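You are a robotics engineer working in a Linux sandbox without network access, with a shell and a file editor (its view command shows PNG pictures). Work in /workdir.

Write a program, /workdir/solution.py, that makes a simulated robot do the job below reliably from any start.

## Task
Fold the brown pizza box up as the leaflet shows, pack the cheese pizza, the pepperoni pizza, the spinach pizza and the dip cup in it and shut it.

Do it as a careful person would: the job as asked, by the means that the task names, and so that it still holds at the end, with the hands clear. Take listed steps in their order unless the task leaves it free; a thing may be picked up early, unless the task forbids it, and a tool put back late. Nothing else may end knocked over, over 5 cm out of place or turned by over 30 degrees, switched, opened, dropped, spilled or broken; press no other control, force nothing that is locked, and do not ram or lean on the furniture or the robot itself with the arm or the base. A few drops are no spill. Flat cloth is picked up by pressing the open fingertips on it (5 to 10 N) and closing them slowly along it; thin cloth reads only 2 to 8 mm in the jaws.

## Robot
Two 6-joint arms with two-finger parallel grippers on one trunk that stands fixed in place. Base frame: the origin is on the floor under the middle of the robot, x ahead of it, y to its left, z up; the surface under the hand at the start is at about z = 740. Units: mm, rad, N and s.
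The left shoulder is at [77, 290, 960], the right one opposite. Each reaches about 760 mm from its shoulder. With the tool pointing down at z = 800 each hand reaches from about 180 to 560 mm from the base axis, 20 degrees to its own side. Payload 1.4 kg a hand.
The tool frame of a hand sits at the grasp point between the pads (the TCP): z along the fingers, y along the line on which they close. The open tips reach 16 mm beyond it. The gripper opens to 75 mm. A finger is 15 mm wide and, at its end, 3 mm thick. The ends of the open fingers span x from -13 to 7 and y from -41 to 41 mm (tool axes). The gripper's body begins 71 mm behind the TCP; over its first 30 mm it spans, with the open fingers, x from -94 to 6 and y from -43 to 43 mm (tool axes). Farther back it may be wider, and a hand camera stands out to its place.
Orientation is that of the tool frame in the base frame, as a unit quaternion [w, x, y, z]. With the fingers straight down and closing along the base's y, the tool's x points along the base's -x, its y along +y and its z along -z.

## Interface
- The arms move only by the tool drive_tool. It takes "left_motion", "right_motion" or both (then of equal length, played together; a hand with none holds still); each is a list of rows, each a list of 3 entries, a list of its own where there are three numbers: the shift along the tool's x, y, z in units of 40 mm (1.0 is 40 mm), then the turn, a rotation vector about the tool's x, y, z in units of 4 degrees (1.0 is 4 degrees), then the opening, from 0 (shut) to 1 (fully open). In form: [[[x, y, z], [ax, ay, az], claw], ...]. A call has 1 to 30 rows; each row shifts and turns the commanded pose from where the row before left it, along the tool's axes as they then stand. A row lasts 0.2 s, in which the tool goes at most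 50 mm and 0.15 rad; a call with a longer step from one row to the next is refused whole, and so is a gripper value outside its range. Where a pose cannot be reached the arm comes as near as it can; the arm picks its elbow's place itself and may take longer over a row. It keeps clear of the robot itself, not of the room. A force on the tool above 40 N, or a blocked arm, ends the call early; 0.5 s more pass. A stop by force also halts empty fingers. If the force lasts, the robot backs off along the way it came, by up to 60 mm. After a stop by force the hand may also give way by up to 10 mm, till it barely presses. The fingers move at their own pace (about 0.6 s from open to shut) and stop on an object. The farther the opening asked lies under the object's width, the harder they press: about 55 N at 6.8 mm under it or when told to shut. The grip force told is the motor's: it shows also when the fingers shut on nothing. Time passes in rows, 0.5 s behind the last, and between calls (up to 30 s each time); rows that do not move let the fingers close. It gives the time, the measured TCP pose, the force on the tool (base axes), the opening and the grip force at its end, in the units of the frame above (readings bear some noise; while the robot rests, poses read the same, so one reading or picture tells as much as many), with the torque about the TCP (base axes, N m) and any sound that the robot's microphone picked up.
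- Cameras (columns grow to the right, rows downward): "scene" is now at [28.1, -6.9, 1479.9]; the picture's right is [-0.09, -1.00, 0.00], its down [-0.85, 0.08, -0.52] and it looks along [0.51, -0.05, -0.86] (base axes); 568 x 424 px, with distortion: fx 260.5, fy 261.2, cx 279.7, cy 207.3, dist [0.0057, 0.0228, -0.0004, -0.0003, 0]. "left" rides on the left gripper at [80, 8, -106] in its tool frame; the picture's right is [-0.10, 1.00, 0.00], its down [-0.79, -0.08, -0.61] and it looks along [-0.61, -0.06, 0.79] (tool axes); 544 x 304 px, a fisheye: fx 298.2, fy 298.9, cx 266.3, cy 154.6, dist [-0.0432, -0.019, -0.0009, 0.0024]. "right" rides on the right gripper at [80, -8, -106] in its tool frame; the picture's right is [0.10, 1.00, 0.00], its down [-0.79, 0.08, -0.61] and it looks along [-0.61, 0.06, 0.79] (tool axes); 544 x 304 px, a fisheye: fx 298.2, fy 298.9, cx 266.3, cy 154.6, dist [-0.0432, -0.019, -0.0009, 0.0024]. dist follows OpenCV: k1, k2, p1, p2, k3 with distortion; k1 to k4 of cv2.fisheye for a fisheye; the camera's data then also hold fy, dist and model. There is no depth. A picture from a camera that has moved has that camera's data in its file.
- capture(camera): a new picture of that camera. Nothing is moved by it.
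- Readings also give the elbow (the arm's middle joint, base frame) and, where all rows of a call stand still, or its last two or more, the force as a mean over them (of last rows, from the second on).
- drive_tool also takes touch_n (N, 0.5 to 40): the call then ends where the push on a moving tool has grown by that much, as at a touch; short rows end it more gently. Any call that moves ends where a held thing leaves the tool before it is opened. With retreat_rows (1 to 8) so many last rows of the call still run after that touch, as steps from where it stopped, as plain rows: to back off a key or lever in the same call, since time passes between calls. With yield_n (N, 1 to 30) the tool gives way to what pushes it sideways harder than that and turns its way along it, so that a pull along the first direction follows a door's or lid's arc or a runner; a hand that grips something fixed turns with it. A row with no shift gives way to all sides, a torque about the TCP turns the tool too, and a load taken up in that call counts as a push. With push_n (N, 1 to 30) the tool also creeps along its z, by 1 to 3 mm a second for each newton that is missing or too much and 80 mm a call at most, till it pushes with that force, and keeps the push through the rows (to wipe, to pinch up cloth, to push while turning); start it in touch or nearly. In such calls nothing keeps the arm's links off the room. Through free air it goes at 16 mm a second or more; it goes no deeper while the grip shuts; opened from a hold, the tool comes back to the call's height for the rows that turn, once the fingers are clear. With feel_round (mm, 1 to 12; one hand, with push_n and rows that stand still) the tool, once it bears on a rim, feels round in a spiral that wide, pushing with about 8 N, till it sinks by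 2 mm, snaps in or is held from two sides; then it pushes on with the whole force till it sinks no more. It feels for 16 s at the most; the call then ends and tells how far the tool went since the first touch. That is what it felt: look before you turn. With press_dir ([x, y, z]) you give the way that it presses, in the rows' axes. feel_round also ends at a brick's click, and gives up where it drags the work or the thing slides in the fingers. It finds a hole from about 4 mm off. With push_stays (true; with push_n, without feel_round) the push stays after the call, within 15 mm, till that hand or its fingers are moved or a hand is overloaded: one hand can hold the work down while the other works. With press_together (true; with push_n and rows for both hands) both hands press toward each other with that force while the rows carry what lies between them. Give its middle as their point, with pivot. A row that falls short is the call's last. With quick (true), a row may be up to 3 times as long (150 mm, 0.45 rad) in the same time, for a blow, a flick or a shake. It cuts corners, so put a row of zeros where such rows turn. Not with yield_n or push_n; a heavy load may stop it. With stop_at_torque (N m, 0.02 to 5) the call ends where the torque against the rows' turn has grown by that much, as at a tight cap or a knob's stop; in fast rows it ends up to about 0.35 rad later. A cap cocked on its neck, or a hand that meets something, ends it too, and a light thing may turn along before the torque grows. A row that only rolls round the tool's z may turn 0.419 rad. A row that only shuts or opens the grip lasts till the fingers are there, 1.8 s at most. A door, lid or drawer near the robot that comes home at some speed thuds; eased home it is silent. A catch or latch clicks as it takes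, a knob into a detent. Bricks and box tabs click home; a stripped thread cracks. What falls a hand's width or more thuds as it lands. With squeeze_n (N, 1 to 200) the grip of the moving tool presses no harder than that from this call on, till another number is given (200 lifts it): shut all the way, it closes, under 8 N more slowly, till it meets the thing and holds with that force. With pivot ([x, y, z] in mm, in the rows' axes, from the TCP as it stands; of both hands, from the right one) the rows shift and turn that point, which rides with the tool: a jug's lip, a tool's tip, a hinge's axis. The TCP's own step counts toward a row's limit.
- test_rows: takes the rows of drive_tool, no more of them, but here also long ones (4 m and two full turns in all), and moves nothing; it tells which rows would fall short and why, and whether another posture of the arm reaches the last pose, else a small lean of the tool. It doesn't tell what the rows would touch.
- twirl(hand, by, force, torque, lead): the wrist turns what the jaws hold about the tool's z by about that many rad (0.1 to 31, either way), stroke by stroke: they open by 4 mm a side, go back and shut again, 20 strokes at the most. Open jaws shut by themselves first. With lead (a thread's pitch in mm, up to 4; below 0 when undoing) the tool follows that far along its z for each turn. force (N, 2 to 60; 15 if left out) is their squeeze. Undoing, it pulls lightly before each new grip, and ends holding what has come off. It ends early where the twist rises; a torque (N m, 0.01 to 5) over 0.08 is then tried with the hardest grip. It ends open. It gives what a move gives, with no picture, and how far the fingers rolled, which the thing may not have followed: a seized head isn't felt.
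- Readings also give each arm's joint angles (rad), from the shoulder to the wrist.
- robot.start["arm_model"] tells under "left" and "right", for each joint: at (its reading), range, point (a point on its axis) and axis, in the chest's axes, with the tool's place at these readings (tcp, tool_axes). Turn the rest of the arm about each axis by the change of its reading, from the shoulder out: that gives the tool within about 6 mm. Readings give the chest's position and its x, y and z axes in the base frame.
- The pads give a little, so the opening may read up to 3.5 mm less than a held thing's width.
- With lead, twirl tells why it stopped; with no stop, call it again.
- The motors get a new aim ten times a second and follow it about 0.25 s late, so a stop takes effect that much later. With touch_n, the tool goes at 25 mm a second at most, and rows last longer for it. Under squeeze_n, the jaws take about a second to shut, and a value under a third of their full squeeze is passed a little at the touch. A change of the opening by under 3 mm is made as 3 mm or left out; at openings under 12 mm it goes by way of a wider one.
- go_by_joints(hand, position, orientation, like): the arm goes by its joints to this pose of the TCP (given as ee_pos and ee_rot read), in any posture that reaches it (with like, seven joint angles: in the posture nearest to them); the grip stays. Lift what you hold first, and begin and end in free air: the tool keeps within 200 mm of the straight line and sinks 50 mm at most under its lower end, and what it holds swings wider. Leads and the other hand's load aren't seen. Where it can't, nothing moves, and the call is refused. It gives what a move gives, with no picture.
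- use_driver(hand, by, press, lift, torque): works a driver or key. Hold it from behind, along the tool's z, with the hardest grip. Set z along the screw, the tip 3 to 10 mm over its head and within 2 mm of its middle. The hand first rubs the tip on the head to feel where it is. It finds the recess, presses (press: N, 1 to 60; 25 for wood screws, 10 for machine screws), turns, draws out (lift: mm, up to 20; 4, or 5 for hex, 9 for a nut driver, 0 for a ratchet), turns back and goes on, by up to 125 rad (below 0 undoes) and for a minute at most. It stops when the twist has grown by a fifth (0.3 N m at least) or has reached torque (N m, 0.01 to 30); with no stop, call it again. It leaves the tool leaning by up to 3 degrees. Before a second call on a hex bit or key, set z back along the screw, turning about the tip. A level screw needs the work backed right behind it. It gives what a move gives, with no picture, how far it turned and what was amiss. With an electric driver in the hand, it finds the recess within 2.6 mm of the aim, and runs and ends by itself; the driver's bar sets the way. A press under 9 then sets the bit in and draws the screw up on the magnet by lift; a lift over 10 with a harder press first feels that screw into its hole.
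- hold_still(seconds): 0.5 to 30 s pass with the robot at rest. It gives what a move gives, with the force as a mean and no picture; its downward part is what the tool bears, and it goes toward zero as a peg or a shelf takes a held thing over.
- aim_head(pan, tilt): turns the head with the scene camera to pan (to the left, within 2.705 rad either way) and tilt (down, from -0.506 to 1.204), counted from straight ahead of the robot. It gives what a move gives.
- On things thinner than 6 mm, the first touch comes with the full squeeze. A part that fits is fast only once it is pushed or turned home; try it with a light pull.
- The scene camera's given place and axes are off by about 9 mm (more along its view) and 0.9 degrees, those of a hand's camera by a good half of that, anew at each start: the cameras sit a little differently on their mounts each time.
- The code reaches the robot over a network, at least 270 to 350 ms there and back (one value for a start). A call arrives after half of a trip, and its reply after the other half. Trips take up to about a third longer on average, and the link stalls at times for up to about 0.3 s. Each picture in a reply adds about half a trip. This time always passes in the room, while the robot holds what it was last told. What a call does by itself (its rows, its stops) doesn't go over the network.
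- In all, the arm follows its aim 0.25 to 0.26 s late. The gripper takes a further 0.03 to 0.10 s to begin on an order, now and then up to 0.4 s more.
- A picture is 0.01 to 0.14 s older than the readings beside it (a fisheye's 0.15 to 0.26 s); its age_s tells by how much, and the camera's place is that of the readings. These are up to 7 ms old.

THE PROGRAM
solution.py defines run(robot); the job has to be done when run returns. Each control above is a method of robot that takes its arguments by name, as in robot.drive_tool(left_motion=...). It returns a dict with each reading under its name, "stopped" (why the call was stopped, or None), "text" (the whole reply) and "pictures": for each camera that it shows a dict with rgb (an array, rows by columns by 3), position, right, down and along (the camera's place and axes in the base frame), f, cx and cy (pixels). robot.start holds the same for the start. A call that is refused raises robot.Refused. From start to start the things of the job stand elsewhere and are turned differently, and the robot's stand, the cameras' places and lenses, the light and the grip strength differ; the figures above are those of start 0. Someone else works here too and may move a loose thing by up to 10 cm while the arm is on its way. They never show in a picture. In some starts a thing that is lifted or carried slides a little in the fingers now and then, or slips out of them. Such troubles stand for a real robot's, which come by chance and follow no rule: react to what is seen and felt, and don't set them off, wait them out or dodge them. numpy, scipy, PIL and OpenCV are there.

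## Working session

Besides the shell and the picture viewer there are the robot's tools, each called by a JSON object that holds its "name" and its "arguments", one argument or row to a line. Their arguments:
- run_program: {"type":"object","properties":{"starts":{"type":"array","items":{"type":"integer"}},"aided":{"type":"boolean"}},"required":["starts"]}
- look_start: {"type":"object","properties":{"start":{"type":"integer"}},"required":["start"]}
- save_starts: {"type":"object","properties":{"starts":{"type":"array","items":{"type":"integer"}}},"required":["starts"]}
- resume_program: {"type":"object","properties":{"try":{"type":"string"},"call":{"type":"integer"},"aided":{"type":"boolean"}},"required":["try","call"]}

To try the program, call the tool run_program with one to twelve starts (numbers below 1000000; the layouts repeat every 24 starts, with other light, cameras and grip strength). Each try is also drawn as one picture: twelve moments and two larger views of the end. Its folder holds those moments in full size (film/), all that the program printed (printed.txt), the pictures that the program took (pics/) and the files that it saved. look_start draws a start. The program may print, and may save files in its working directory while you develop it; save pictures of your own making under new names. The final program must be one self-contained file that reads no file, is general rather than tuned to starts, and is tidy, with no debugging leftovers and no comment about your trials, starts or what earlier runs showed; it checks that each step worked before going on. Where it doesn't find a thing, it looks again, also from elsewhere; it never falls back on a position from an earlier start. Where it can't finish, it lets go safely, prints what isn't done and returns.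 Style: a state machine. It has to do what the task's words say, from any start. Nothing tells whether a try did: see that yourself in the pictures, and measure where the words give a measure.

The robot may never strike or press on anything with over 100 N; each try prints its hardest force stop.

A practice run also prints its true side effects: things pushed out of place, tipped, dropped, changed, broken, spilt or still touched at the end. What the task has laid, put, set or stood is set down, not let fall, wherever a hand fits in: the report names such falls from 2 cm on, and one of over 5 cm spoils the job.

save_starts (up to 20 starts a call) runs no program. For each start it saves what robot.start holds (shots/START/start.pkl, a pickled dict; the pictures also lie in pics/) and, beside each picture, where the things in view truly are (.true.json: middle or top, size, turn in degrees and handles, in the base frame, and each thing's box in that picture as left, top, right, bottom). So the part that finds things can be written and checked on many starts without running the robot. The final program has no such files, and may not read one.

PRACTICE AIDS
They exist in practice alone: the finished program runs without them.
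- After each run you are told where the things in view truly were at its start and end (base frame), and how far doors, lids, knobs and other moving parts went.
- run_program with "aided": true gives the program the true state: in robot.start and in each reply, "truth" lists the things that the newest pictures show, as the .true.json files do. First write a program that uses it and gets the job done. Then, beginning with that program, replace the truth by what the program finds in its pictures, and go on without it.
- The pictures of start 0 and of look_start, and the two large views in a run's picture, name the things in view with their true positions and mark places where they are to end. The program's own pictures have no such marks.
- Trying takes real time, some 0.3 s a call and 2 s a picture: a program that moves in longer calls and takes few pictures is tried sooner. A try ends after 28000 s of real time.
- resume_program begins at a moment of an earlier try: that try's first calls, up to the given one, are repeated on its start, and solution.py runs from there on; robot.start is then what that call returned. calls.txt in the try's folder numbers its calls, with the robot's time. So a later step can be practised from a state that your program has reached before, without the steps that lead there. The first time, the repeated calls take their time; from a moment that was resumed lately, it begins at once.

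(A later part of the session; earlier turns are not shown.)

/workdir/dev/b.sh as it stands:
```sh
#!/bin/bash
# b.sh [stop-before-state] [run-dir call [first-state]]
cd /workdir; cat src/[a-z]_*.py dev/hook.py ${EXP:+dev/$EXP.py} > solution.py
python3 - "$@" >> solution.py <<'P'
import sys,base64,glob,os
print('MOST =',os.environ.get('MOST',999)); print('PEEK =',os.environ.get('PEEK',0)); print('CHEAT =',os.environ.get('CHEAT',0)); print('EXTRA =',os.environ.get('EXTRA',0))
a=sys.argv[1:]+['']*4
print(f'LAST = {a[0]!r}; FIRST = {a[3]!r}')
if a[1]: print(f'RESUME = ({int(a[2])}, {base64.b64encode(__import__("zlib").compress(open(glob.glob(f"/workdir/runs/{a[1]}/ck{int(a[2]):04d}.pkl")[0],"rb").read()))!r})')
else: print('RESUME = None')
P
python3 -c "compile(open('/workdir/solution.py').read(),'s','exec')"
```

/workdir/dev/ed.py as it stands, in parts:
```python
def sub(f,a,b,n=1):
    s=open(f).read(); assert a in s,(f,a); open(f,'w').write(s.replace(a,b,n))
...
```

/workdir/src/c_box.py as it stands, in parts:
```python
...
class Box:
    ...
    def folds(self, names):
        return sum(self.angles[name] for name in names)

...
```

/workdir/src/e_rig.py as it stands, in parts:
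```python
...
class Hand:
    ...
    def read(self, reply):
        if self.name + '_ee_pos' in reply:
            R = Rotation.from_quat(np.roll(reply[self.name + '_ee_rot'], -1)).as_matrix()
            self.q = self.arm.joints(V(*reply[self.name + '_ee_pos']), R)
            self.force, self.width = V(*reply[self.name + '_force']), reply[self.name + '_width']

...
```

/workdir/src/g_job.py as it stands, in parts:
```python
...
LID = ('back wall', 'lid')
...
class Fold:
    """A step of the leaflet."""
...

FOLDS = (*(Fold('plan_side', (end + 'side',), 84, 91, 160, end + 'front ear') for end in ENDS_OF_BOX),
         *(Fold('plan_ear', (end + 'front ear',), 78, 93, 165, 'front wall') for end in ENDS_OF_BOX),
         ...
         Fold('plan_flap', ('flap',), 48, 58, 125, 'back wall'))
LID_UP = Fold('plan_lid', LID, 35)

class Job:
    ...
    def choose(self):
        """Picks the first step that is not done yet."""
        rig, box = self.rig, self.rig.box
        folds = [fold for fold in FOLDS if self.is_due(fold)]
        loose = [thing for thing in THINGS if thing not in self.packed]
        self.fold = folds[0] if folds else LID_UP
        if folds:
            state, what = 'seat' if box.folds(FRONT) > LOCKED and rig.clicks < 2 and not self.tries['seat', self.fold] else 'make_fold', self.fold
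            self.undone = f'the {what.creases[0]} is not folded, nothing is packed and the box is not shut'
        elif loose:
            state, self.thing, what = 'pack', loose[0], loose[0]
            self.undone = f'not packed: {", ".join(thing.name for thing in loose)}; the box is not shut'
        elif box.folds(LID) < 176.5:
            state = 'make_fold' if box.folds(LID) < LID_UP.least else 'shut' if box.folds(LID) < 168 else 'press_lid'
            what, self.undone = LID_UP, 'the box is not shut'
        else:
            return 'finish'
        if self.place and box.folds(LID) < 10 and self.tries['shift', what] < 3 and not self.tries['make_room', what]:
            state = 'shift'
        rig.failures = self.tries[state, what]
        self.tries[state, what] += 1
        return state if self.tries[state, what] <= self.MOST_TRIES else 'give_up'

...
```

```bash
cd /workdir; cat src/e_rig.py; cat dev/hook.py
```

```text
# ---------------------------------------------------------------- the robot

@dataclass(frozen=True)
class Aim:
    """Where a point of the tool is truly to be, how the tool is to stand, its opening, the force that the point is to exert
    and the most that the jaws may press. A springy force is one that has to suit the card's stiffness."""
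    point: np.ndarray
    R: np.ndarray
    grip: float = 0.
    tip: np.ndarray = field(default_factory=TIPS.copy)
    force: np.ndarray = field(default_factory=V(0, 0, 0).copy)
    squeeze: float = 25.
    springy: bool = False

    def but(self, **changes):
        return replace(self, **changes)

    def shifted(self, by, **changes):
        return replace(self, point=self.point + by, **changes)

    def by_tip(self, tip):
        """The same pose, told by another point of the tool."""
        return replace(self, point=self.point + self.R @ (tip - self.tip), tip=tip)

    def steps_to(self, other, n):
        return [self.towards(other, (k + 1) / n) for k in range(n)]

    def towards(self, other, share):
        mix = lambda a, b: a + (b - a) * share
        return Aim(mix(self.point, other.point), rotmat(rotvec(other.R @ self.R.T) * share) @ self.R, mix(self.grip, other.grip),
                   mix(self.tip, other.tip), mix(self.force, other.force), other.squeeze, other.springy)


class Hand:
    """One arm with what is known of its errors: joints (6, degrees), place (3) and the camera's turn on its mount (3)."""

    def __init__(self, name, start):
        self.name = name
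        self.arm = Arm(1 if name == 'left' else -1)
        self.errors = np.zeros(12)
        self.read(start)
        self.lens, (p, R) = View(start['pictures'][name]), self.arm.pose(self.q)
        self.mount = R.T @ (self.lens.p - p), R.T @ self.lens.R
        self.shift, self.cargo = np.zeros(3), None
        self.sent, self.aim = self.q, self.now(grip=1.)

    def read(self, reply):
        if self.name + '_ee_pos' in reply:
            R = Rotation.from_quat(np.roll(reply[self.name + '_ee_rot'], -1)).as_matrix()
            self.q = self.arm.joints(V(*reply[self.name + '_ee_pos']), R)
            self.force, self.width = V(*reply[self.name + '_force']), reply[self.name + '_width']

    def revise(self, errors):
        """Takes on new errors; the aim is then where the same command truly leads."""
        q = self.joints(self.aim.point, self.aim.R, self.aim.tip)
        self.errors = errors
        p, R = self.true_pose(q)
        self.aim = self.aim.but(point=p + R @ self.aim.tip, R=R)

    def true_pose(self, q):
        p, R = self.arm.pose(q + np.radians(self.errors[:6]))
        return p + self.errors[6:9], R

    def now(self, tip=TIPS, grip=None):
        """Where the hand truly is."""
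        p, R = self.true_pose(self.q)
        return Aim(p + R @ tip, R, self.aim.grip if grip is None else grip, tip)

    def joints(self, point, R, tip):
        """The readings at which the tool truly stands so."""
        return self.arm.joints(point - R @ tip - self.errors[6:9], R) - np.radians(self.errors[:6])

    def command(self, aim):
        """The joints to ask for: beyond the aim by as much as they give way under its force."""
        q = self.joints(aim.point, aim.R, aim.tip)
        return q + aim.force @ self.arm.jacobian(q, aim.point)[:3] / 1000 / STIFFNESS

    def load(self):
        """The force that the steered point exerts, from how far the joints give way."""
        friction = V(.5, 1.5, 1.2, .14, .12, .07)
        levers = self.arm.jacobian(self.q, self.now(self.aim.tip).point)[:3].T / 1000
        return np.linalg.lstsq(levers / friction[:, None], STIFFNESS * (self.sent - self.q) / friction, rcond=None)[0]

    def balls(self, q, grip, table):
        """The balls of GUARD, where the robot takes them to be, or those of another table, where they truly are."""
        grip = self.cargo.width / 75 if self.cargo else grip
        if table is GUARD:
            return self.arm.balls(q, grip, table)
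        centres, radii = self.arm.balls(q + np.radians(self.errors[:6]), grip, table)
        return centres + self.errors[6:9], radii

    def ends(self, q, grip):
        """The balls of the fingertips and of what they hold."""
        p, R = self.true_pose(q)
        return joined(self.balls(q, grip, ENDS), *[self.cargo.balls(p + R @ PADS)] if self.cargo else [])

    def sweep(self, aims):
        """What the robot keeps clear for this hand through these aims."""
        balls = [self.balls(q, aim.grip, GUARD) for aim in aims for q in (self.command(aim), self.joints(aim.point, aim.R, aim.tip))]
        return np.array([centres for centres, _ in balls]), balls[0][1]

    def lens_at(self, aim):
        """A view, for its geometry alone, as this hand would have it at that aim."""
        self.lens.p, self.lens.R = aim.point + aim.R @ (self.mount[0] - aim.tip), aim.R @ self.mount[1]
        return self.lens

    def place_camera(self, view):
        """Sets a view of this hand where its camera truly is; gives how it depends on the errors."""
        q = self.arm.joints(*self.carrier(view))
        p, R = self.true_pose(q)
        R = R @ rotmat(np.radians(self.errors[9:]))
        view.p, view.R = p + R @ (self.mount[0] + self.shift), R @ self.mount[1]
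        return self.dependence(q)

    def dependence(self, q):
        """How the camera's place (mm) and turn (degrees) depend on the errors."""
        p, R = self.true_pose(q)
        lever = R @ self.mount[0]
        by_joints = self.arm.jacobian(q, p + lever) * np.repeat([np.pi / 180, 1], 3)[:, None]
        return np.c_[by_joints, np.eye(6, 3), np.r_[np.radians(np.cross(R.T, lever).T), R]]

    def carrier(self, view):
        """The pose that the tool read when a view was taken."""
        R = view.given[1] @ self.mount[1].T
        return view.given[0] - R @ self.mount[0], R

    def camera_shift(self, view):
        view.p, view.R = view.given
        return view.camera_shift(*self.carrier(view))


class Rig:
    """Moves the hands and takes pictures. Each picture of the box refines, in one Kalman filter, the errors of both arms (12 each),
    those of the scene camera (6) and the box's place (3)."""

    def __init__(self, robot):
        self.robot = robot
        self.hands = [Hand(name, robot.start) for name in HANDS]
        self.box, self.clicks, self.failures, self.chance = None, 0, 0, np.random.default_rng(0)
        self.table_edge, self.leaflet = 200., np.full(Plan.GRID.shape[1], 600.)
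        self.boards, self.feet, self.outcomes = np.zeros((0, 3)), {}, [{}]
        self.forget()

    def forget(self):
        """Starts the filter anew."""
        self.doubt = np.diag(np.r_[np.tile([.7, 1, 1.2, 2.5, 2.5, 2.5, 7, 6, 4, .4, .4, .4], 2), 9, 9, 10, .8, .8, .8, 0, 0, 0] ** 2)
        self.scene_errors = np.zeros(6)
        for hand in self.hands:
            hand.revise(np.zeros(12))

    def other(self, hand):
        return self.hands[1 - self.hands.index(hand)]

    def note(self, reply):
        for hand in self.hands:
            hand.read(reply)
        self.clicks += str(reply.get('heard')).count('click')
        return reply

    def expect(self, names, *outcomes):
        """Notes how these creases may stand after the next step, if not as now. The last outcome is the most in the way."""
        self.outcomes = [dict(zip(names, angles)) for angles in ([self.box.angles[name] for name in names], *outcomes)]

    def assume(self):
        self.box = self.box and self.box.folded(self.outcomes[-1])

    # Motion

    def play(self, paths, still=0, **options):
        """Plays equally long lists of (joints, opening), one for each hand that moves. The robot stops where card that lay
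        between the fingers leaves them; that matters only to a hand that carries."""
        if min(slack(q) for path in paths.values() for q, _ in path) < -21:
            raise Trouble('a pose is out of reach')
        rows, steps = {hand: [] for hand in paths}, []
        for index, step in enumerate(zip(*(path + path[-1:] * still for path in paths.values()))):
            ends = [hand.arm.pose(np.array([hand.sent, q])) for hand, (q, _) in zip(paths, step)]
            n = int(max(max(norm(p[1] - p[0]) / 45, norm(rotvec(R[0].T @ R[1])) / .14) for p, R in ends)) + 1
            steps += [index] * n
            for hand, (q, grip) in zip(paths, step):
                p, R = hand.arm.pose(np.linspace(hand.sent, q, n + 1))
                rows[hand] += [[(R[k].T @ (p[k + 1] - p[k]) / 40).round(9).tolist(), (np.degrees(rotvec(R[k].T @ R[k + 1])) / 4).round(9).tolist(),
                                float(np.clip(grip, 0, 1))] for k in range(n)]
                hand.sent = q
        for first in range(0, len(steps), 30):
            reply = self.note(self.robot.drive_tool(**{hand.name + '_motion': part[first:first + 30] for hand, part in rows.items()}, **options))
            if reply['stopped'] or 'short' in reply['text']:
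                for hand in paths:
                    hand.sent, hand.aim = hand.q, hand.now(grip=hand.width / 75)
                row = re.search(r'row (\d+).*held thing', reply['stopped'] or '')
                if not row or any(hand.cargo for hand in paths):
                    raise Trouble(f'a move ended early: {reply["stopped"] or re.search(".*short.*", reply["text"])[0]}')
                say('goes on after', reply['stopped'])
                rest = {hand: path[min(steps[first + int(row[1]) - 1], len(path) - 1):] for hand, path in paths.items()}
                return self.play(rest, still, **options)

    def follow(self, plans, speed=20., still=1, **options):
        """Takes each hand along straight lines through its aims; speed is in mm a row."""
        paths, last = {hand: [] for hand in plans}, {hand: hand.aim.by_tip(aims[0].tip) for hand, aims in plans.items()}
        for step in zip(*plans.values()):
            n = int(max(max(norm(b.point - a.point) / speed, norm(rotvec(a.R.T @ b.R)) / .12, norm(b.force - a.force) / 4)
                        for a, b in zip(last.values(), step)) - 1e-6) + 1
            for hand, goal in zip(plans, step):
                paths[hand] += [(hand.command(aim), aim.grip) for aim in last[hand].steps_to(goal, n)]
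                last[hand] = goal
        self.play(paths, still, **options)
        for hand, aim in last.items():
            hand.aim = aim

    def move(self, hand, *aims, **options):
        self.follow({hand: aims}, **options)

    def wait(self, seconds):
        self.note(self.robot.hold_still(seconds=seconds))

    def obstacles(self, *boxes):
        """Balls all over the box, as it stands or in each of these states, the boards and the things to be packed."""
        things = [thing.balls(foot + Z * thing.height / 2) for thing, foot in self.feet.items()]
        return joined((self.boards + Z * BOARD / 3, BOARD * 2 / 3), *things, *(box.balls for box in boxes or [self.box] if box))

    def before_leaflet(self, points):
        return np.interp(points[..., 1], Plan.GRID[0, :, 1], self.leaflet) - points[..., 0]

    def clearance(self, hand, q, grip, obstacles, least_slack=1):
        """The least gap of the hand, but for its fingertips, to the robot's body, the table, the leaflet and the obstacles."""
        centres, radii = hull = hand.balls(q, grip, HULL)
        height = centres[..., 2] - TABLE
        leaflet = np.maximum(self.before_leaflet(centres) + .2 * height, height - 300)
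        gaps = np.minimum(body_gap(hand.arm.balls(q, grip, GUARD[:19])) - 8, (np.minimum(height, leaflet) - radii).min(-1))
        return np.where(slack(q) > least_slack, np.minimum(gaps, gap(hull, obstacles)), -999)

    def rise(self, hand, aim, height, drift):
        """Joints on the way from an aim up to that height of the fingertips, and at last aside by the drift.
        The hand draws in where reach ends, and leans where the wrist's range does."""
        climb = max(height - aim.by_tip(TIPS).point[2], 0)
        inward, way, drawn = unit((hand.arm.base - aim.point) * [1, 1, 0]), [], 0
        for share in np.linspace(0, 1, int((climb + norm(drift)) / 20) + 2):
            point = aim.point + share * climb * Z + share ** 2 * drift
            while not (q := hand.joints(point + drawn * inward, aim.R, aim.tip))[2] > LOWEST[2] and drawn < 120:
                drawn += 2
            way.append(np.clip(q, LOWEST + .05 * share, HIGHEST - .05 * share))
        return np.array(way)

    def room(self, hand, q, grip, obstacles):
        """The least gap of the hand, with its fingertips and what they hold, to the obstacles and to the other arm."""
        other = self.other(hand)
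        return np.min([self.clearance(hand, q, grip, obstacles, -3), gap(hand.ends(q, grip), obstacles) - 2,
                       gap(hand.balls(q, grip, GUARD), other.balls(other.sent, other.aim.grip, GUARD)) - 14], 0)

    def route(self, hand, goal):
        """The joints of a way through free air to the goal, the index at which the opening changes, and its least gap.
        It tries plain ways first, the lowest first, and then any."""
        side, obstacles, chance, best = hand.arm.side, self.obstacles(), np.random.default_rng(0), (None, 0, -np.inf)

        def room_from_end(way, grip):
            gaps = self.room(hand, way, grip, obstacles)
            return (gaps + 5 + max(3 - gaps[0], 0) * np.maximum(1 - np.arange(len(way)) / 4, 0)).min()

        plain = sorted(itertools.product((50, 70, 90, 115, 160, 220, 270), (0, .15, .3, .5)), key=lambda way: way[0] + 400 * way[1])
        for k in range(len(plain) + 250):
            if k < len(plain):
                heights, swing, drifts = plain[k][:1] * 2, plain[k][1], np.zeros((2, 3))
            else:
                heights, swing, drifts = 40 + 240 * chance.random(2) ** 2, chance.random() / 2, chance.normal(0, 60, (2, 3)) * [1, 1, 0]
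            up, down = (self.rise(hand, aim, TABLE + height, drift) for aim, height, drift in zip((hand.aim, goal), heights, drifts))
            ends = [q + np.eye(6)[0] * side * np.clip(.8 - side * q[0], 0, swing) for q in (up[-1], down[-1])]
            across = np.r_[np.linspace(up[-1], ends[0], 5), np.linspace(*ends, 24)[1:-1], np.linspace(ends[1], down[-1], 5)]
            if not np.isfinite(across).all():
                continue
            least = min(self.room(hand, across, goal.grip, obstacles).min(), hand.ends(across, goal.grip)[0][..., 2].min() - TABLE - 30)
            if least > best[2] + 1:
                least = min(least, room_from_end(up, hand.aim.grip), room_from_end(down, goal.grip))
            if least > best[2] + 1:
                best = np.r_[up, across[1:-1], down[::-1]], len(up), least
            if best[2] > (7 if k < len(plain) else 3):
                break
        return best

    def lowered(self, hand, way):
        """The same way, but no higher than need be, so that a thing that slips out of the fingers does not fall far."""
        p, R = hand.arm.pose(np.concatenate([np.linspace(a, b, 3, endpoint=False) for a, b in zip(way, way[1:])] + [way[-1:]]))
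        drops = np.arange(0, 120, 4)
        q = np.nan_to_num(hand.arm.joints(p[:, None] - drops[:, None] * Z, R[:, None]))
        free = (self.room(hand, q, 0, self.obstacles()) > 9) & (hand.ends(q, 0)[0][..., 2].min(-1) > TABLE + 32) & (slack(q) > 2)
        drop = drops[np.maximum(free.cumprod(1).sum(1) - 1, 0)]
        drop[[0, -1]] = 0
        drop = (drop + cdist(p[:, :2], p[:, :2]) * 1.5 + abs(np.arange(len(p))[:, None] - np.arange(len(p))) * .3 + p[:, 2:] - p[:, 2]).min(1)
        return hand.arm.joints(p - np.maximum(drop, 0)[:, None] * Z, R)

    def travel(self, hand, goal, **options):
        """Goes up, across and down to the goal, gently at both ends, and slowly and low with a thing in the fingers."""
        way, turn, least = self.route(hand, goal)
        if least < -3:
            raise Trouble(f'no free way for the {hand.name} hand')
        way, pace = (self.lowered(hand, way), .45) if hand.cargo else (way, 1)
        p, R = hand.arm.pose(way)
        lengths = np.maximum(norm(np.diff(p, axis=0)) / 40, norm(rotvec(R[1:] @ R[:-1].transpose(0, 2, 1))) / .13) / pace
        marks = np.r_[0, np.cumsum(lengths + 1e-6)]
        n = int(marks[-1]) + 4
        steps = np.minimum(np.minimum(np.arange(1, n + 1) / 2, np.arange(n, 0, -1) / 4), 1)
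        path = [(V(*(np.interp(at, marks, joint) for joint in way.T)), hand.aim.grip if at < marks[turn - 1] - 1e-3 else goal.grip)
                for at in np.cumsum(steps) / steps.sum() * marks[-1]]
        self.play({hand: path}, still=2, **options)
        hand.aim = goal

    def park(self, hand, afresh=False):
        """Takes a hand out to its side; afresh also makes the robot's command and this one agree again."""
        goal = Aim(V(300, 550 * hand.arm.side, 940), frame(-Z, -X), 1.)
        if norm(hand.aim.point - goal.point) > 25:
            self.travel(hand, goal)
        if afresh:
            hand.sent = hand.command(goal)
            p, R = hand.arm.pose(hand.sent)
            self.note(self.robot.go_by_joints(hand=hand.name, position=p.tolist(), orientation=np.roll(Rotation.from_matrix(R).as_quat(), 1).tolist()))

    def withdraw(self):
        """Ends whatever the hands were doing: they let go, draw back along their fingers and park."""
        self.assume()
        for hand in sorted(self.hands, key=lambda hand: (hand.aim.force[2] < -8, -hand.now().point[2])):
            free = hand.now(grip=max(hand.aim.grip, min(hand.width / 75 + .2, 1)))
            ways = [free.shifted(way * 35) for way in (-free.R[:, 2], Z, 0 * Z)]
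            hand.cargo = None
            for _ in range(3):
                try:
                    self.move(hand, free, free, next((aim for aim in ways if slack(hand.command(aim)) > -5), free), speed=8)
                    self.park(hand, afresh=True)
                    break
                except (Trouble, self.robot.Refused):
                    free = hand.now()
                    ways = [free.shifted(Z * up) for up in (70, 30, 0)]

    # Pictures

    def view(self, hand=None):
        """A new picture from a hand, or from the scene camera, with how its place depends on the filter's state."""
        name = hand.name if hand else 'scene'
        view = View(self.note(self.robot.capture(camera=name))['pictures'][name])
        view.depends = np.zeros((6, len(self.doubt)))
        if hand:
            first = 12 * self.hands.index(hand)
            view.given = view.p, view.R
            view.depends[:, first:first + 12] = hand.place_camera(view)
        else:
            view.p, view.R = view.p + self.scene_errors[:3], rotmat(np.radians(self.scene_errors[3:])) @ view.R
            view.depends[:, 24:30] = np.eye(6)
        view.noise = np.diag(np.repeat([1.2, .3] if hand else [3, .3], 3) ** 2)
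        return view

    def unsettle(self, mm, degrees):
        """Notes that the box may have moved by about so much."""
        self.doubt[30:, 30:] += np.diag(V(mm, mm, degrees) ** 2)

    def fit(self, view, skip=(), least=.6, earlier=()):
        """Refines the state by a view of the box, but for the panels to skip, and keeps earlier views true to it.
        Tells whether the box is there as thought."""
        H = view.depends.copy()
        H[:3, 30:] = -np.c_[X, Y, np.radians(np.cross(Z, view.p - self.box.centre))]
        H[5, 32] = -1
        expected, box, place = H @ self.doubt @ H.T + view.noise, self.box, (view.p, view.R)
        far = 2.5 * view.f[0] * (np.sqrt(expected[0, 0] + expected[1, 1]) / (view.p[2] - TABLE) + np.radians(np.sqrt(expected[5, 5])) / 2)
        share, move, left = view.register(box, expected, skip, [r for r in (48, 32, 20, 12, 7, 4, 3) if r <= max(far, 7)])
        view.share = share
        if share < least:
            view.p, view.R = place
            return False
        self.correct(H, expected, move, left)
        for each in (view, *earlier):
            each.anchor(box, self.box)
        return True

    def felt(self, hand, height):
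        """Refines the state by a touch of the steered point at a known height."""
        point, H, first = hand.now(hand.aim.tip).point, np.zeros((1, len(self.doubt))), 12 * self.hands.index(hand)
        H[0, first:first + 9] = *np.radians(hand.arm.jacobian(hand.q, point)[2]), *Z
        if abs(height - point[2]) < 6:
            self.correct(H, H @ self.doubt @ H.T + 1, V(height - point[2]), 0)

    def correct(self, H, expected, found, left):
        gain = self.doubt @ H.T @ np.linalg.inv(expected)
        change = gain @ found
        self.doubt = self.doubt - gain @ (expected - left) @ gain.T
        for hand, part in zip(self.hands, (change[:12], change[12:24])):
            hand.revise(hand.errors + part)
        self.scene_errors = self.scene_errors + change[24:30]
        self.box = self.box.moved(*(self.box.centre[:2] + change[30:32]), self.box.yaw + change[32])


# ---- development only
import pickle, base64, sys, traceback
np.set_printoptions(precision=1, suppress=True, linewidth=200)
TRUE = {}
def true_name(n, side):
    n = n[16:].replace('lid wing', 'wing').replace('lid flap', 'flap')
    for a, b in (('left ', 'near '), ('right ', 'far '))  if side > 0 else (('left ', 'far '), ('right ', 'near ')):
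        if n.startswith(a): return b + n[len(a):]
    return n
class Spy:
    def __init__(s, robot, n): s.r = robot; s.start = robot.start; s.n = n; s.Refused = robot.Refused; s.last = robot.start; s.take(robot.start); s.log = open('detail.txt', 'a')
    def take(s, r):
        for t in r.get('truth', []): TRUE[t['name']] = dict(t, call=s.n)
    def __getattr__(s, name):
        def call(**kw):
            r = getattr(s.r, name)(**kw); s.n += 1; s.take(r); s.last = r; s.clock = r.get('clock', getattr(s, '_c', 0)); s._c = s.clock
            for l in r.get('text', '').split('\n'):
                if 'leant' in l or l.startswith('heard'): print(f'#{s.n}', l)
            return r
        if name.startswith('_'): raise AttributeError(name)
        return call
def true_angles(job, fresh=True):
    return {true_name(n, job.rig.box.lid_side): t['now'] for n, t in TRUE.items() if 'now' in t and (not fresh or t['call'] == job.rig.robot.n)}
def true_pose(job):
    t = TRUE['brown pizza box']; return V(*t['centre'][:2], t['yaw'] if job.rig.box.lid_side > 0 else t['yaw'] % 360 - 180)
JOB = None
def log(*a): print(f'#{JOB.rig.robot.n}', *a, file=JOB.rig.robot.log, flush=True)
def say(*a):
    log(*a)
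    if a[0] not in QUIET: print(*a)
QUIET = ('stroke', 'over', 'press', 'beside', 'tuck', 'down', 'rub', 'free', 'seen', 'goes on after', 'whereabouts', 'place', 'team', 'disc', 'disc green', 'slope', 'width', 'transfer', 'moved px', '')
def tell(hand, tag=''):
    b = JOB.rig.box; now = hand.now(hand.aim.tip)
    say(tag, hand.name[0], 'tip', (now.point - b.centre) @ b.axes, 'off', (now.point - hand.aim.point) @ b.axes, 'load', hand.load() @ b.axes, 'F', hand.force, 'w', hand.width)
def show(tag=''):
    if not TRUE: return
    new = {k: round(v) for k, v in true_angles(JOB).items() if abs(v - SHOWN.get(k, 0)) > 1.5}; SHOWN.update(new)
    say(tag, 'TRUE', true_pose(JOB), TRUE['brown pizza box']['tilt'], new)
SHOWN = {}
def peek(hand, tag, level=1):
    if TRUE and PEEK > level: JOB.rig.view(hand); show(tag)
def truly(thing): return V(*TRUE[thing.name]['centre']) - Z * thing.height / 2 if thing.name in TRUE else ''
def vdump(v): return dict(p=v.p, R=v.R, rgb=v.rgb, f=v.f, c=v.c, dist=v.dist, fisheye=v.fisheye, share=v.share)
def measured(job, free, views):
    rig = job.rig; since = rig.robot.n - 9; got = dict(rig.box.angles); guesses = [rig.box]
    if not TRUE: say('got', *(round(got[n]) for n in free))
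    truth = lambda: {true_name(n, rig.box.lid_side): t['now'] for n, t in TRUE.items() if 'now' in t and t['call'] >= since}
    T = truth()
    if TRUE: say('got', *(f'{round(got[n])}/{round(T.get(n, -99))}' for n in free)); show('')
    pickle.dump(dict(views=[vdump(v) for v in views], free=free, creases=job.fold.creases, outcomes=rig.outcomes, true=T, stale=true_angles(job, False), got=got, edge=rig.table_edge, leaflet=rig.leaflet,
                     box=(*rig.box.centre[:2], rig.box.yaw, rig.box.lid_side, got), seen=(*guesses[0].centre[:2], guesses[0].yaw, guesses[0].lid_side, guesses[0].angles)), open(f'insp{rig.robot.n:04d}.pkl', 'wb'))
    if CHEAT: rig.box = rig.box.folded({n: a for n, a in T.items() if n in free})
_view = Rig.view
def view_hook(self, hand=None):
    v = _view(self, hand)
    if JOB.rig.box is not None:
        pickle.dump(dict(p=v.p, R=v.R, depends=v.depends, noise=v.noise, doubt=self.doubt, box=dict(centre=self.box.centre, yaw=self.box.yaw, lid_side=self.box.lid_side, angles=self.box.angles), true=true_angles(JOB, False) if TRUE else None, fresh=true_angles(JOB) if TRUE else None,
                         pose=true_pose(JOB) if TRUE else None, rgb=v.rgb, f=v.f, c=v.c, dist=v.dist, fisheye=v.fisheye), open(f'view{self.robot.n:04d}.pkl', 'wb'))
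    return v
Rig.view = view_hook
_fit = Rig.fit
def fit_hook(self, view, *a, **k):
    ok = _fit(self, view, *a, **k); b = self.box
    log('fit', 'hand' if view.fisheye else 'scene', f'{view.share:.2f}', V(*b.centre[:2], b.yaw), 'err', V(*b.centre[:2], b.yaw) - true_pose(JOB) if 'brown pizza box' in TRUE else '')
    return ok
Rig.fit = fit_hook
_follow = Rig.follow
def follow_hook(self, plans, *a, **k):
    try: _follow(self, plans, *a, **k)
    finally:
        who = sys._getframe(1); who = who.f_back if who.f_code.co_name in ('move', 'work') else who
        for hand in plans:
            b = self.box; now = hand.now(hand.aim.tip)
            print(f'#{self.robot.n}', who.f_code.co_name, hand.name[0], 'aim', (hand.aim.point - b.centre) @ b.axes, 'off', (now.point - hand.aim.point) @ b.axes, 'f', hand.aim.force @ b.axes, 'load', hand.load() @ b.axes, 'F', hand.force @ b.axes, 'w', hand.width, self.robot.last.get('heard', ''), *[l for l in self.robot.last['text'].split('\n') if 'leant' in l], file=self.robot.log, flush=True)
Rig.follow = follow_hook
def thing_named(n): return next(t for t in THINGS if t.name == n)
class Pk(pickle.Pickler):
    def reducer_override(s, o):
        if isinstance(o, View): return object.__new__, (View,), dict(f=o.f, c=o.c, dist=o.dist, fisheye=o.fisheye, rgb=o.rgb[..., :0].copy(), hidden=o.hidden.astype(np.uint8))
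        return (thing_named, (o.name,)) if isinstance(o, Thing) else NotImplemented
    def persistent_id(s, o): return ('cls', 'thing_named') if o is thing_named else 'robot' if isinstance(o, Spy) else ('cls', o.__name__) if isinstance(o, type) and globals().get(o.__name__) is o and o.__name__ != 'Rotation' else None
def run(robot):
    global JOB
    import io
    if RESUME:
        class Un(pickle.Unpickler):
            def persistent_load(s, k): return spy if k == 'robot' else globals()[k[1]]
        spy = Spy(robot, RESUME[0]); JOB, state, old = Un(io.BytesIO(__import__('zlib').decompress(base64.b64decode(RESUME[1])))).load(); TRUE.update({k: v for k, v in old.items() if k not in TRUE}); state = FIRST or state; [JOB.rig.__dict__.setdefault(*kv) for kv in dict(failures=0, chance=np.random.default_rng(0)).items()]
    else:
        spy = Spy(robot, 0); JOB = Job(spy); state = 'survey'
    count = 0
    while state and state != LAST and (count := count + 1) <= MOST:
        try: state = JOB.step(state)
        except Exception: traceback.print_exc(limit=-3, file=sys.stdout); return
        if state not in ('inspect', 'choose'): Pk(open(f'ck{spy.n:04d}.pkl', 'wb')).dump((JOB, state, TRUE)); log(f'== {state if state != "make_fold" else JOB.fold.plan[5:]} t={spy.clock:.0f}'); print(f'[{spy.n} {state if state != "make_fold" else JOB.fold.plan[5:]}]', end=' ')
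```

```bash
cd /workdir; cat src/f_pack.py; cat dev/dry.py; cat dev/ed.py
```

```text
class Packer(Hands):
    """Also carries the things into the box and shuts it."""
    HOLD = 9.       # how high over its foot a thing is held

    def things_in(self, view):
        """The foot of each thing that a view shows on the table, on a board or in the box."""
        feet = {}
        for thing, tops in sightings(view).items():
            for top in tops[::-1]:
                if top[0] > self.table_edge - 60 and self.before_leaflet(top) > -10:
                    ground = TABLE + (CARD if self.box.holds(top) else BOARD)
                    feet[thing] = view.on_level(top, ground + thing.level) - thing.level * Z
        return feet

    def seek(self, thing):
        """Looks for a thing with the hands' cameras, in the box and all over the table."""
        spots = [(hand, V(x, y * hand.arm.side, TABLE)) for x, y in ((420, 90), (400, 420), (620, 420), (500, 620), (560, 200)) for hand in self.hands]
        for hand, spot in spots:
            self.park(self.other(hand))
            aims = sorted(self.viewpoints(hand, [spot], (330,))[0], key=lambda aim: (aim.R @ hand.mount[1])[2, 2])
            aim = next((aim for aim in aims[:12] if self.route(hand, aim)[2] > 5), None)
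            feet = self.things_in(self.look_from(hand, aim)) if aim else {}
            if thing in feet:
                return feet[thing]
        raise Trouble(f'the {thing.name} is not found')

    def side_grips(self, hand, middles, tilt, grip, obstacles):
        """The cost and the aim of the best way to hold something at one of these middles by its sides, with the tool tilted so."""
        turns = np.arange(-105, 106, 15)
        headings = np.degrees(np.arctan2(*(middles - hand.arm.base).T[1::-1]))[:, None] + turns
        R = rot(Z, headings) @ rot(Y, -tilt) @ frame(-Z, -X)
        q, gaps = hand.joints(middles[:, None], R, PADS), []
        for shift in (0, 35 * Z, 70 * Z, 14 * Z - 70 * R[..., 2]):
            above = hand.joints(middles[:, None] + shift, R, PADS)
            gaps.append(self.clearance(hand, np.nan_to_num(above), grip, obstacles))
        gaps = np.min(gaps, 0)
        costs = np.where((gaps > 1) & (slack(q) > 2), np.maximum(16 - gaps, 0) / 3 + np.maximum(15 - slack(q), 0) / 6 + (turns / 70) ** 2, np.inf)
        return [(row.min(), Aim(middle, axes[row.argmin()], grip, PADS)) for row, middle, axes in zip(costs, middles, R)]

    def plan_transfer(self, thing, foot, tilts=(0, 12, 22, 30, 36, 42, 47, 51, 54)):
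        """The best hand with its aims for taking a thing up and for setting it down in a free corner of the box."""
        obstacles, best = self.obstacles(), (np.inf,)
        spots = [self.box.at(x, y, CARD) for x in (-41, 41) for y in (-37, 41)]
        spots = np.array([spot for spot in spots if all(norm(spot - other) > 58 for other in self.feet.values())]).reshape(-1, 3)
        for hand, tilt in itertools.product(self.hands, tilts):
            (cost, pick), = self.side_grips(hand, foot[None] + self.HOLD * Z, tilt, 1., obstacles)
            if cost < np.inf:
                for more, place in self.side_grips(hand, spots + (self.HOLD + 2) * Z, tilt, (thing.width + 9) / 75, obstacles):
                    more += 3 * ((place.point - self.box.centre)[1] * hand.arm.side < 0)
                    best = min(best, (cost + more + (tilt / 25) ** 2, hand, pick, place, tilt), key=lambda option: option[0])
        if best[0] == np.inf:
            raise Trouble(f'the {thing.name} cannot be taken into the box')
        say('transfer', thing.name, round(best[0], 1), best[1].name, best[4], (best[3].point - self.box.centre) @ self.box.axes, best[2].R[:, 0].round(2), best[3].R[:, 0].round(2))
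        return best[1:4]

    def approach(self, thing, foot):
        """Brings a hand before the thing and finds it with that hand's camera. Gives the plan for it."""
        for _ in range(3):
            hand, pick, place = self.plan_transfer(thing, foot)
            self.park(self.other(hand))
            view = self.look_from(hand, pick.shifted(-70 * pick.R[:, 2] + 10 * Z))
            tops = sightings(view, foot[2] - TABLE + thing.level, 2)[thing]
            seen = next((seen for top in tops[:3] if (seen := locate(view, thing, top)) is not None), None)
            if seen is None:
                break
            foot, moved = seen, norm(seen - foot)
            say('seen', thing.name, foot, 'moved', moved, truly(thing))
            pick = pick.but(point=foot + self.HOLD * Z)
            if moved < 30 and slack(hand.command(pick)) > 1:
                return hand, pick, place
        raise Trouble(f'the {thing.name} is not found')

    def take(self, hand, thing, pick):
        """Shuts the fingers gently on the thing and lifts it."""
        self.move(hand, pick.shifted(-35 * pick.R[:, 2] + 2 * Z), speed=15, still=2)
        self.settle(hand, pick)
        peek(hand, 'width')
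        for _ in range(4):
            width = hand.width
            self.move(hand, hand.aim.but(grip=0.), still=3, squeeze_n=3.2)
            if width - hand.width < 1 or abs(hand.width - thing.width + 1) < 2:
                break
        say('width', hand.width)
        peek(hand, 'width')
        if not -10 < hand.width - thing.width < 3:
            raise Trouble(f'the fingers have missed the {thing.name}')
        self.move(hand, hand.aim, still=2, squeeze_n=5)
        say('width', hand.width)
        hand.cargo = thing

    def settle(self, hand, aim):
        """Goes to an aim, and makes up for what the arm falls short by."""
        self.move(hand, aim.shifted(4 * Z), speed=7, still=2)
        lag = aim.point + 4 * Z - hand.now(aim.tip).point
        self.move(hand, aim.shifted(np.clip(lag, -5, 5) * [.6, .6, 1]), speed=3, still=2)

    def set_down(self, hand, place):
        """Lowers the thing till it all but stands, lets it go and rises."""
        self.settle(hand, place.but(grip=0.))
        hand.cargo = None
        self.move(hand, hand.aim.but(grip=place.grip), still=4)
        self.move(hand, hand.aim.shifted(55 * Z), speed=10, squeeze_n=25)

    def transfer(self, thing, foot):
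        self.feet.pop(thing, None)
        hand, pick, place = self.approach(thing, foot)
        self.take(hand, thing, pick)
        try:
            self.move(hand, hand.aim.shifted(20 * Z), speed=6)
            self.travel(hand, place.shifted(25 * Z, grip=0.))
        except Trouble:
            if hand.width > thing.width - 12:
                self.travel(hand, pick.shifted(25 * Z, grip=0.))
                self.set_down(hand, pick)
            raise
        if hand.width < thing.width - 12:
            raise Trouble(f'the {thing.name} has slipped out of the fingers')
        self.set_down(hand, place)
        self.feet[thing] = place.point - (self.HOLD + 2) * Z

    def shut(self):
        """One hand lowers the lid. The other keeps the box from sliding, then pushes the flap in and guides it down.
        Its fingers rub sideways on the flap meanwhile, so that it does not stick to them."""
        pusher, guide = self.hands[::self.box.lid_side]
        lid = Lid(self.box)
        style = min(itertools.product((1, -1), (0, -12, 12)),
                    key=lambda style: self.strain(pusher, [lid.lower(*style, a) for a in (lid.slope, 110, 170)]) + self.variety())
        aims, stop = [lid.lower(*style, slope) for slope in np.linspace(lid.slope, 161, 21)], lid.guide(197, 36, 0, 20)

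        def together(guided, held):
            self.follow({guide: guided, pusher: [held.but(force=held.force - aim.force) for aim in guided]}, speed=4, still=2, squeeze_n=25)

        self.travel(guide, lid.guide(220, 36, 0, 20))
        self.travel(pusher, aims[0].shifted(130 * lid.out))
        self.expect_box()
        self.unsettle(5, 1.5)
        self.follow({pusher: [aims[0].shifted(15 * lid.out)], guide: [stop]})
        self.follow({pusher: aims, guide: [stop.but(force=-aim.force * [1, 1, 0]) for aim in aims]}, speed=8, still=2, squeeze_n=25)
        for _ in range(5):
            say('slope', V(*lid.felt_by(pusher)))
            if (short := 161 - lid.felt_by(pusher)[1]) > 1.5:
                self.move(pusher, pusher.aim.shifted(-.8 * short * Z), speed=3, still=2)
        held, slid = pusher.aim, lid.felt_by(pusher)[0]
        self.move(guide, lid.guide(212 - slid, 36, 0, 20), lid.guide(220 - slid, 64), speed=6, still=2)
        peek(guide, 'beside', 0); say('slope', V(*lid.felt_by(pusher)))
        together([lid.guide(204 - slid, 64), lid.guide(193 - slid, 61, 2), lid.guide(179 - slid, 56, 4)], held)
        for _ in range(2):
            lag = (lid.guide(179 - lid.felt_by(pusher)[0], 56).point - guide.now(stop.tip).point) @ lid.out
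            together([guide.aim.shifted(np.clip(lag, -4, 6) * lid.out)], held)
        peek(guide, 'tuck', 0); say('slope', V(*lid.felt_by(pusher)))
        ramp = guide.aim
        for _ in range(10):
            if (slope := lid.felt_by(pusher)[1]) < 173:
                held = lid.lower(*style, min(slope + 17, 183))
                together([ramp.but(grip=.3)] * 3 + [ramp] * 3, held)
                peek(guide, 'rub', 0); say('slope', V(*lid.felt_by(pusher)))
        together([ramp.shifted(4 * Z, force=0 * Z), ramp.shifted(4 * Z - 30 * lid.out, force=0 * Z)], held)
        peek(guide, 'free', 0); say('slope', V(*lid.felt_by(pusher)))
        self.wait(10)
        back = [lid.lower(*style, a).but(force=0 * Z) for a in (170, 160, 140, 120, 100, 75)]
        self.move(pusher, *back, back[-1].shifted(60 * lid.out + 30 * Z), speed=8)
        self.let_up(guide)
        self.assume()
# kinematic dry run of the whole job on a layout: dry.py start...
exec(open('/workdir/dev/off.py').read())
import sys, traceback, copy
cv2.setNumThreads(1)
if os.environ.get('UP'): exec(open('/workdir/src/g_job.py').read().replace("        elif loose:","        elif loose and box.folds(LID) > 35:"))
class Fake:
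    Refused=KeyError
    def __init__(s,n): s.n=0; s.t=0; s.start=start(n); s.guard=99
    def bind(s,job): s.job=job; s.pose={h.name:h.arm.pose(h.sent) for h in job.rig.hands}; s.grip={h.name:h.aim.grip for h in job.rig.hands}
    def reply(s):
        r={'stopped':None,'text':'','clock':s.t}
        for h in s.job.rig.hands:
            p,R=s.pose[h.name]; r[h.name+'_ee_pos']=p; r[h.name+'_ee_rot']=np.roll(Rotation.from_matrix(R).as_quat(),1); r[h.name+'_width']=max(75*s.grip[h.name],s.job.thing.width-1 if s.job.thing else 2.5)
            low=min((p+R@V(2,y*s.grip[h.name],16))[2] for y in (-37.5,37.5)); r[h.name+'_force']=[0,0,8 if low<742 else 0]
        return r
    def drive_tool(s,**k):
        s.n+=1; n=max(len(v) for a,v in k.items() if a.endswith('_motion')); s.t+=.2*n+.85
        for i in range(n):
            for h in HANDS:
                if h+'_motion' in k:
                    d,w,g=k[h+'_motion'][i]; p,R=s.pose[h]; assert norm(V(*d))*40<=50 and norm(np.radians(V(*w)*4))<=.15,(d,w)
                    s.pose[h]=(p+R@V(*d)*40,R@rotmat(np.radians(V(*w)*4))); s.grip[h]=g
            s.guard=min(s.guard,gap(*[h.balls(h.arm.joints(*s.pose[h.name]),s.grip[h.name],GUARD) for h in s.job.rig.hands]))
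        return s.reply()
    def hold_still(s,seconds): s.n+=1; s.t+=seconds; return s.reply()
    def go_by_joints(s,**k): s.n+=1; return s.reply()
LOUD=os.environ.get('LOUD')
def say(*a):
    global COST
    if a[0] in('team','transfer'): COST=a[1] if a[0]=='team' else f'({a[2]},{a[4]})'
    if LOUD: print('    ',*a)
def peek(*a): pass
truly=measured=peek
Rig.view=lambda s,h=None: None
Hand.now=(lambda old: lambda s,tip=TIPS,grip=None: s.aim.by_tip(tip).but(force=0*Z) if hasattr(s,'aim') else old(s,tip,grip))(Hand.now)
Rig.felt=Hands.expect_box=lambda *a: None
Hand.load=lambda s: s.aim.force
Hands.bear_down=lambda *a: None
Lid.felt_by=lambda s,h: (0,176)
def dry(n,first=None):
    global sightings,locate,Plan,COST
    T=truth(n); fake=Fake(n); job=Job(fake); fake.bind(job); rig=job.rig; job.calibrated=True
    v=View(fake.start['pictures']['scene']); rig.box=truebox(T['brown pizza box'])
    feet={t:V(*T[t.name]['centre'][:2],752) for t in THINGS if t.name in T}
    class P(Plan0):
        def __init__(s,view):
            s.view=v; s.green=np.ones(s.GRID.shape[:2],bool)
            for a,b in ((0,2),(1,3)):
                p,q=(V(*T[THINGS[k].name]['centre'][:2]) for k in (a,b)); u=unit(q-p); d=s.GRID[...,:2]-(p+q)/2
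                s.green&=(abs(d@u)>100)|(abs(d@u[::-1].__mul__([1,-1]))>42)
        table_edge=lambda s: edge
        leaflet=lambda s,b: leaf
    edge=Plan0(v).table_edge(); leaf=np.where(abs(Plan0.GRID[0,:,1]+20)<260,np.maximum(Plan0(v).leaflet(rig.box),605),1000); Plan=P
    Packer.things_in=lambda s,view: dict(feet)
    sightings=lambda view,level,k=0: {t:[f] for t,f in feet.items()}
    locate=lambda view,thing,top: top
    def inspect(self):
        for h in rig.hands: rig.park(h)
        rig.box=rig.box.folded(rig.outcomes[1 if len(rig.outcomes[0])==3 and 'lid' in rig.outcomes[0] else -1]); feet.update({t:f for t,f in rig.feet.items() if rig.box.holds(f)}); self.note_table(v)
        vs=[]
        for _ in range(2*bool(rig.outcomes[-1])*(not os.environ.get('NOLOOK'))):
            h,a=rig.vantage(self.fold.creases,vs)
            rig.look_from(h,a); rig.park(h); vs.append(copy.copy(h.lens_at(a)))
        if rig.box.folds(FRONT)>LOCKED: rig.clicks=2; rig.box=rig.box.folded({e+m:90 for e in('near ','far ') for m in('side','front ear')})
        rig.outcomes=[{}]; return 'choose'
    Job.inspect=inspect
    def low(s,hand,way):
        w=LOWERED(s,hand,way); out.append(f'h{hand.arm.pose(w)[0][:,2].max()-760:.0f}'); return w
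    Rig.lowered=low
    for h in rig.hands: rig.park(h)
    state='inspect'; out=[]; t0=time.time()
    while state:
        COST=''; fake.guard=99
        if first and state not in ('inspect','choose','shift'):
            if first in (state,job.fold.plan[5:] if state=='make_fold' else ''): first=None
            else:
                keep=Hands.team,Hands.bend,Hands.vantage,Hands.look_from,Packer.transfer; Hands.team=lambda *a,**k:(); Hands.bend=Hands.look_from=lambda *a,**k:None; Hands.vantage=lambda *a:(rig.hands[0],rig.hands[0].aim)
                Packer.transfer=lambda s,t,f: s.feet.update({t:s.box.at(0,0,3)})
                getattr(job,state)(); state=job.inspect(); Hands.team,Hands.bend,Hands.vantage,Hands.look_from,Packer.transfer=keep; continue
        try: new=getattr(job,state)()
        except Trouble as e:
            out.append(f'!!{state}: {e}'); 
            if LOUD: traceback.print_exc(limit=-3)
            if state in('inspect','shift') or len(out)>40: break
            for h in rig.hands: h.cargo=None
            rig.withdraw(); new='inspect'; out.append('')
            if state=='pack': job.note_packed(rig.box.at(0,0)); job.packed={t:(s if norm(s[:2])>1 else V(0,500,0)) for t,s in job.packed.items()}
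        if state not in('inspect','choose','finish'): out.append(f'{job.fold.plan[5:] if state=="make_fold" else state}{COST}'+(str(rig.box.centre[:2]) if state=='shift' else ''))
        if fake.guard<9: out.append(f'GUARD{fake.guard:.0f}')
        state=new
    print(n,edge,' '.join(out),f't={fake.t:.0f} cpu={time.time()-t0:.0f}',flush=True)
Plan0=Plan; LOWERED=Rig.lowered
if __name__=='__main__':
    for n in sys.argv[1:]: dry(int(n),os.environ.get('FIRST'))
def sub(f,a,b,n=1):
    s=open(f).read(); assert a in s,(f,a); open(f,'w').write(s.replace(a,b,n))
def cut(f,a,b,new):
    s=open(f).read(); i=s.index(a); j=s.index(b,i) if b else len(s); open(f,'w').write(s[:i]+new+s[j:])
P='/workdir/src/f_pack.py'
A,B,C,D,W,E,F,G=(f'/workdir/src/{n}.py' for n in 'a_geometry b_arm c_box d_vision d_wares e_rig f_hands g_job'.split())
```

```bash
cd /workdir; dev/b.sh; export OMP_NUM_THREADS=1; (FIRST=lid NOLOOK=1 timeout 500 python3 dev/dry.py 0 2 5 19 20 > /tmp/d1.txt 2>&1 &); FIRST=lid NOLOOK=1 timeout 500 python3 dev/dry.py 15 17 18 21 4 > /tmp/d2.txt 2>&1; sleep 5; cat /tmp/d1.txt /tmp/d2.txt
```

```text
The box is folded, packed and shut.
0 278.0 shift[385. -84.] lid5.6 shut t=198 cpu=5
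The box is folded, packed and shut.
2 238.0 shift[395. -84.] lid5.7 shut t=196 cpu=5
The box is folded, packed and shut.
5 330.0 shift[385. -84.] shift[432. -84.] lid6.1 shut t=238 cpu=6
Not finished: the box is not shut
19 330.0 shift[ 395. -162.] shift[ 432. -144.] lid make_room give_up t=98 cpu=8
The box is folded, packed and shut.
20 218.0 shift[385.  72.] lid5.4 shut t=197 cpu=6
The box is folded, packed and shut.
15 242.0 shift[ 400. -144.] lid make_room4.6 shift[ 355. -126.] lid7.3 shut t=235 cpu=9
The box is folded, packed and shut.
17 346.0 shift[395. -84.] shift[448. -84.] lid make_room6.0 shift[448. -66.] lid6.6 shut t=273 cpu=7
The box is folded, packed and shut.
18 219.59999999999997 shift[ 395. -132.] lid make_room5.7 shift[ 375. -114.] lid6.2 shut t=233 cpu=7
The box is folded, packed and shut.
21 267.59999999999997 shift[375.  84.] lid5.5 shut t=200 cpu=5
The box is folded, packed and shut.
4 282.0 shift[385. -84.] lid5.6 shut t=196 cpu=5
```

```bash
cd /workdir; python3 - <<'E'
exec(open('dev/ed.py').read())
sub(G,"state = 'make_fold' if box.folds(LID) < LID_UP.least else","state = 'make_fold' if box.angles['back wall'] < LID_UP.least else")
sub(G,"LID_UP = Fold('plan_lid', LID, 35)","LID_UP = Fold('plan_lid', LID, 32)")
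sub(G,"(end + 'side',), 84, 91, 160,","(end + 'side',), 83, 89, 160,")
E
cat dev/off.py | head -20; PEEK=1 dev/b.sh; export OMP_NUM_THREADS=1; (nohup python3 dev/dry.py 1 3 6 7 8 9 10 11 > /tmp/d1.txt 2>&1 &) ; (nohup python3 dev/dry.py 12 13 17 19 22 23 20 21 > /tmp/d2.txt 2>&1 &); sleep 240; cat /tmp/d1.txt /tmp/d2.txt
```

```text
import json, glob, pickle, time, os
from PIL import Image
for f in sorted(glob.glob('/workdir/src/[a-z]_*.py')): exec(open(f).read())
np.set_printoptions(precision=1, suppress=True, linewidth=200)
def loadpic(f):
    d=json.load(open(f.replace('.png','.json'))); d['rgb']=np.array(Image.open(f).convert('RGB')); return d
def start(s): return pickle.load(open(f'/workdir/shots/{s}/start.pkl','rb'))
def truth(s):
    th={}
    for c in ['scene','left','right']:
        for t in json.load(open(f'/workdir/shots/{s}/pics/000_{c}.true.json'))['things']: th[t['name']]=t
    return th
def truebox(t):
    y=t['yaw']; return Box(*t['centre'][:2],y,1) if abs(y)<90 else Box(*t['centre'][:2],y%360-180,-1)
def draw(v,box,sc=2):
    im=cv2.resize(v.rgb,None,fx=sc,fy=sc,interpolation=cv2.INTER_CUBIC); idx,pt,n,backed=v.outline(box); uv=v.project(pt)
    for p,k in zip(uv,backed): cv2.circle(im,(int((p[0]+.5)*sc),int((p[1]+.5)*sc)),1,(0,255,255) if k else (255,0,255),-1)
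    return im
def tile(ims,cols,f='/tmp/m.png'):
    ims=list(ims); h=max(i.shape[0] for i in ims); w=max(i.shape[1] for i in ims); W=np.zeros((h*((len(ims)+cols-1)//cols),w*cols,3),np.uint8)
The box is folded, packed and shut.
1 278.0 shift[385. -24.] side4.0 side3.4 ear1.3 ear make_room4.4 shift[355. -66.] ear4.9 front3.2 tuck1.8 ear2.3 ear2.5 wing3.3 wing make_room3.1 shift[395. -84.] wing3.4 flap1.6 h58 pack(0.0,0) h65 pack(0.4,0) h63 pack(2.2,0) h68 pack(2.2,0) lid4.5 shut t=1440 cpu=96
Not finished: the near front ear is not folded, nothing is packed and the box is not shut
3 270.0 shift[380.   6.] side4.0 side3.4 ear1.3 ear make_room give_up t=336 cpu=47
The box is folded, packed and shut.
6 326.0 shift[395. -42.] side4.0 side3.4 ear1.3 ear5.1 front3.0 tuck1.7 ear3.5 ear2.3 wing3.4 wing3.5 flap1.8 shift[428. -84.] h58 pack(0.2,0) h65 pack(3.9,22) h63 pack(3.0,22) h67 pack(0.0,0) lid4.8 shut t=1396 cpu=68
The box is folded, packed and shut.
12 286.0 shift[395. -84.] side4.0 side3.4 ear1.6 ear3.1 front2.7 tuck1.7 ear3.6 ear2.0 wing3.4 wing3.1 flap1.6 h65 pack(3.0,22) h66 pack(0.4,0) h58 pack(0.0,0) h65 pack(2.5,12) lid4.5 shut t=1344 cpu=66
The box is folded, packed and shut.
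13 238.0 shift[395. -96.] side4.0 side3.5 ear1.6 ear2.8 front2.7 tuck1.7 ear3.6 ear2.0 wing3.5 wing4.5 flap1.6 h55 pack(0.0,0) h67 pack(0.6,0) h63 pack(2.2,0) h68 pack(2.4,0) lid4.7 shut t=1378 cpu=131
```

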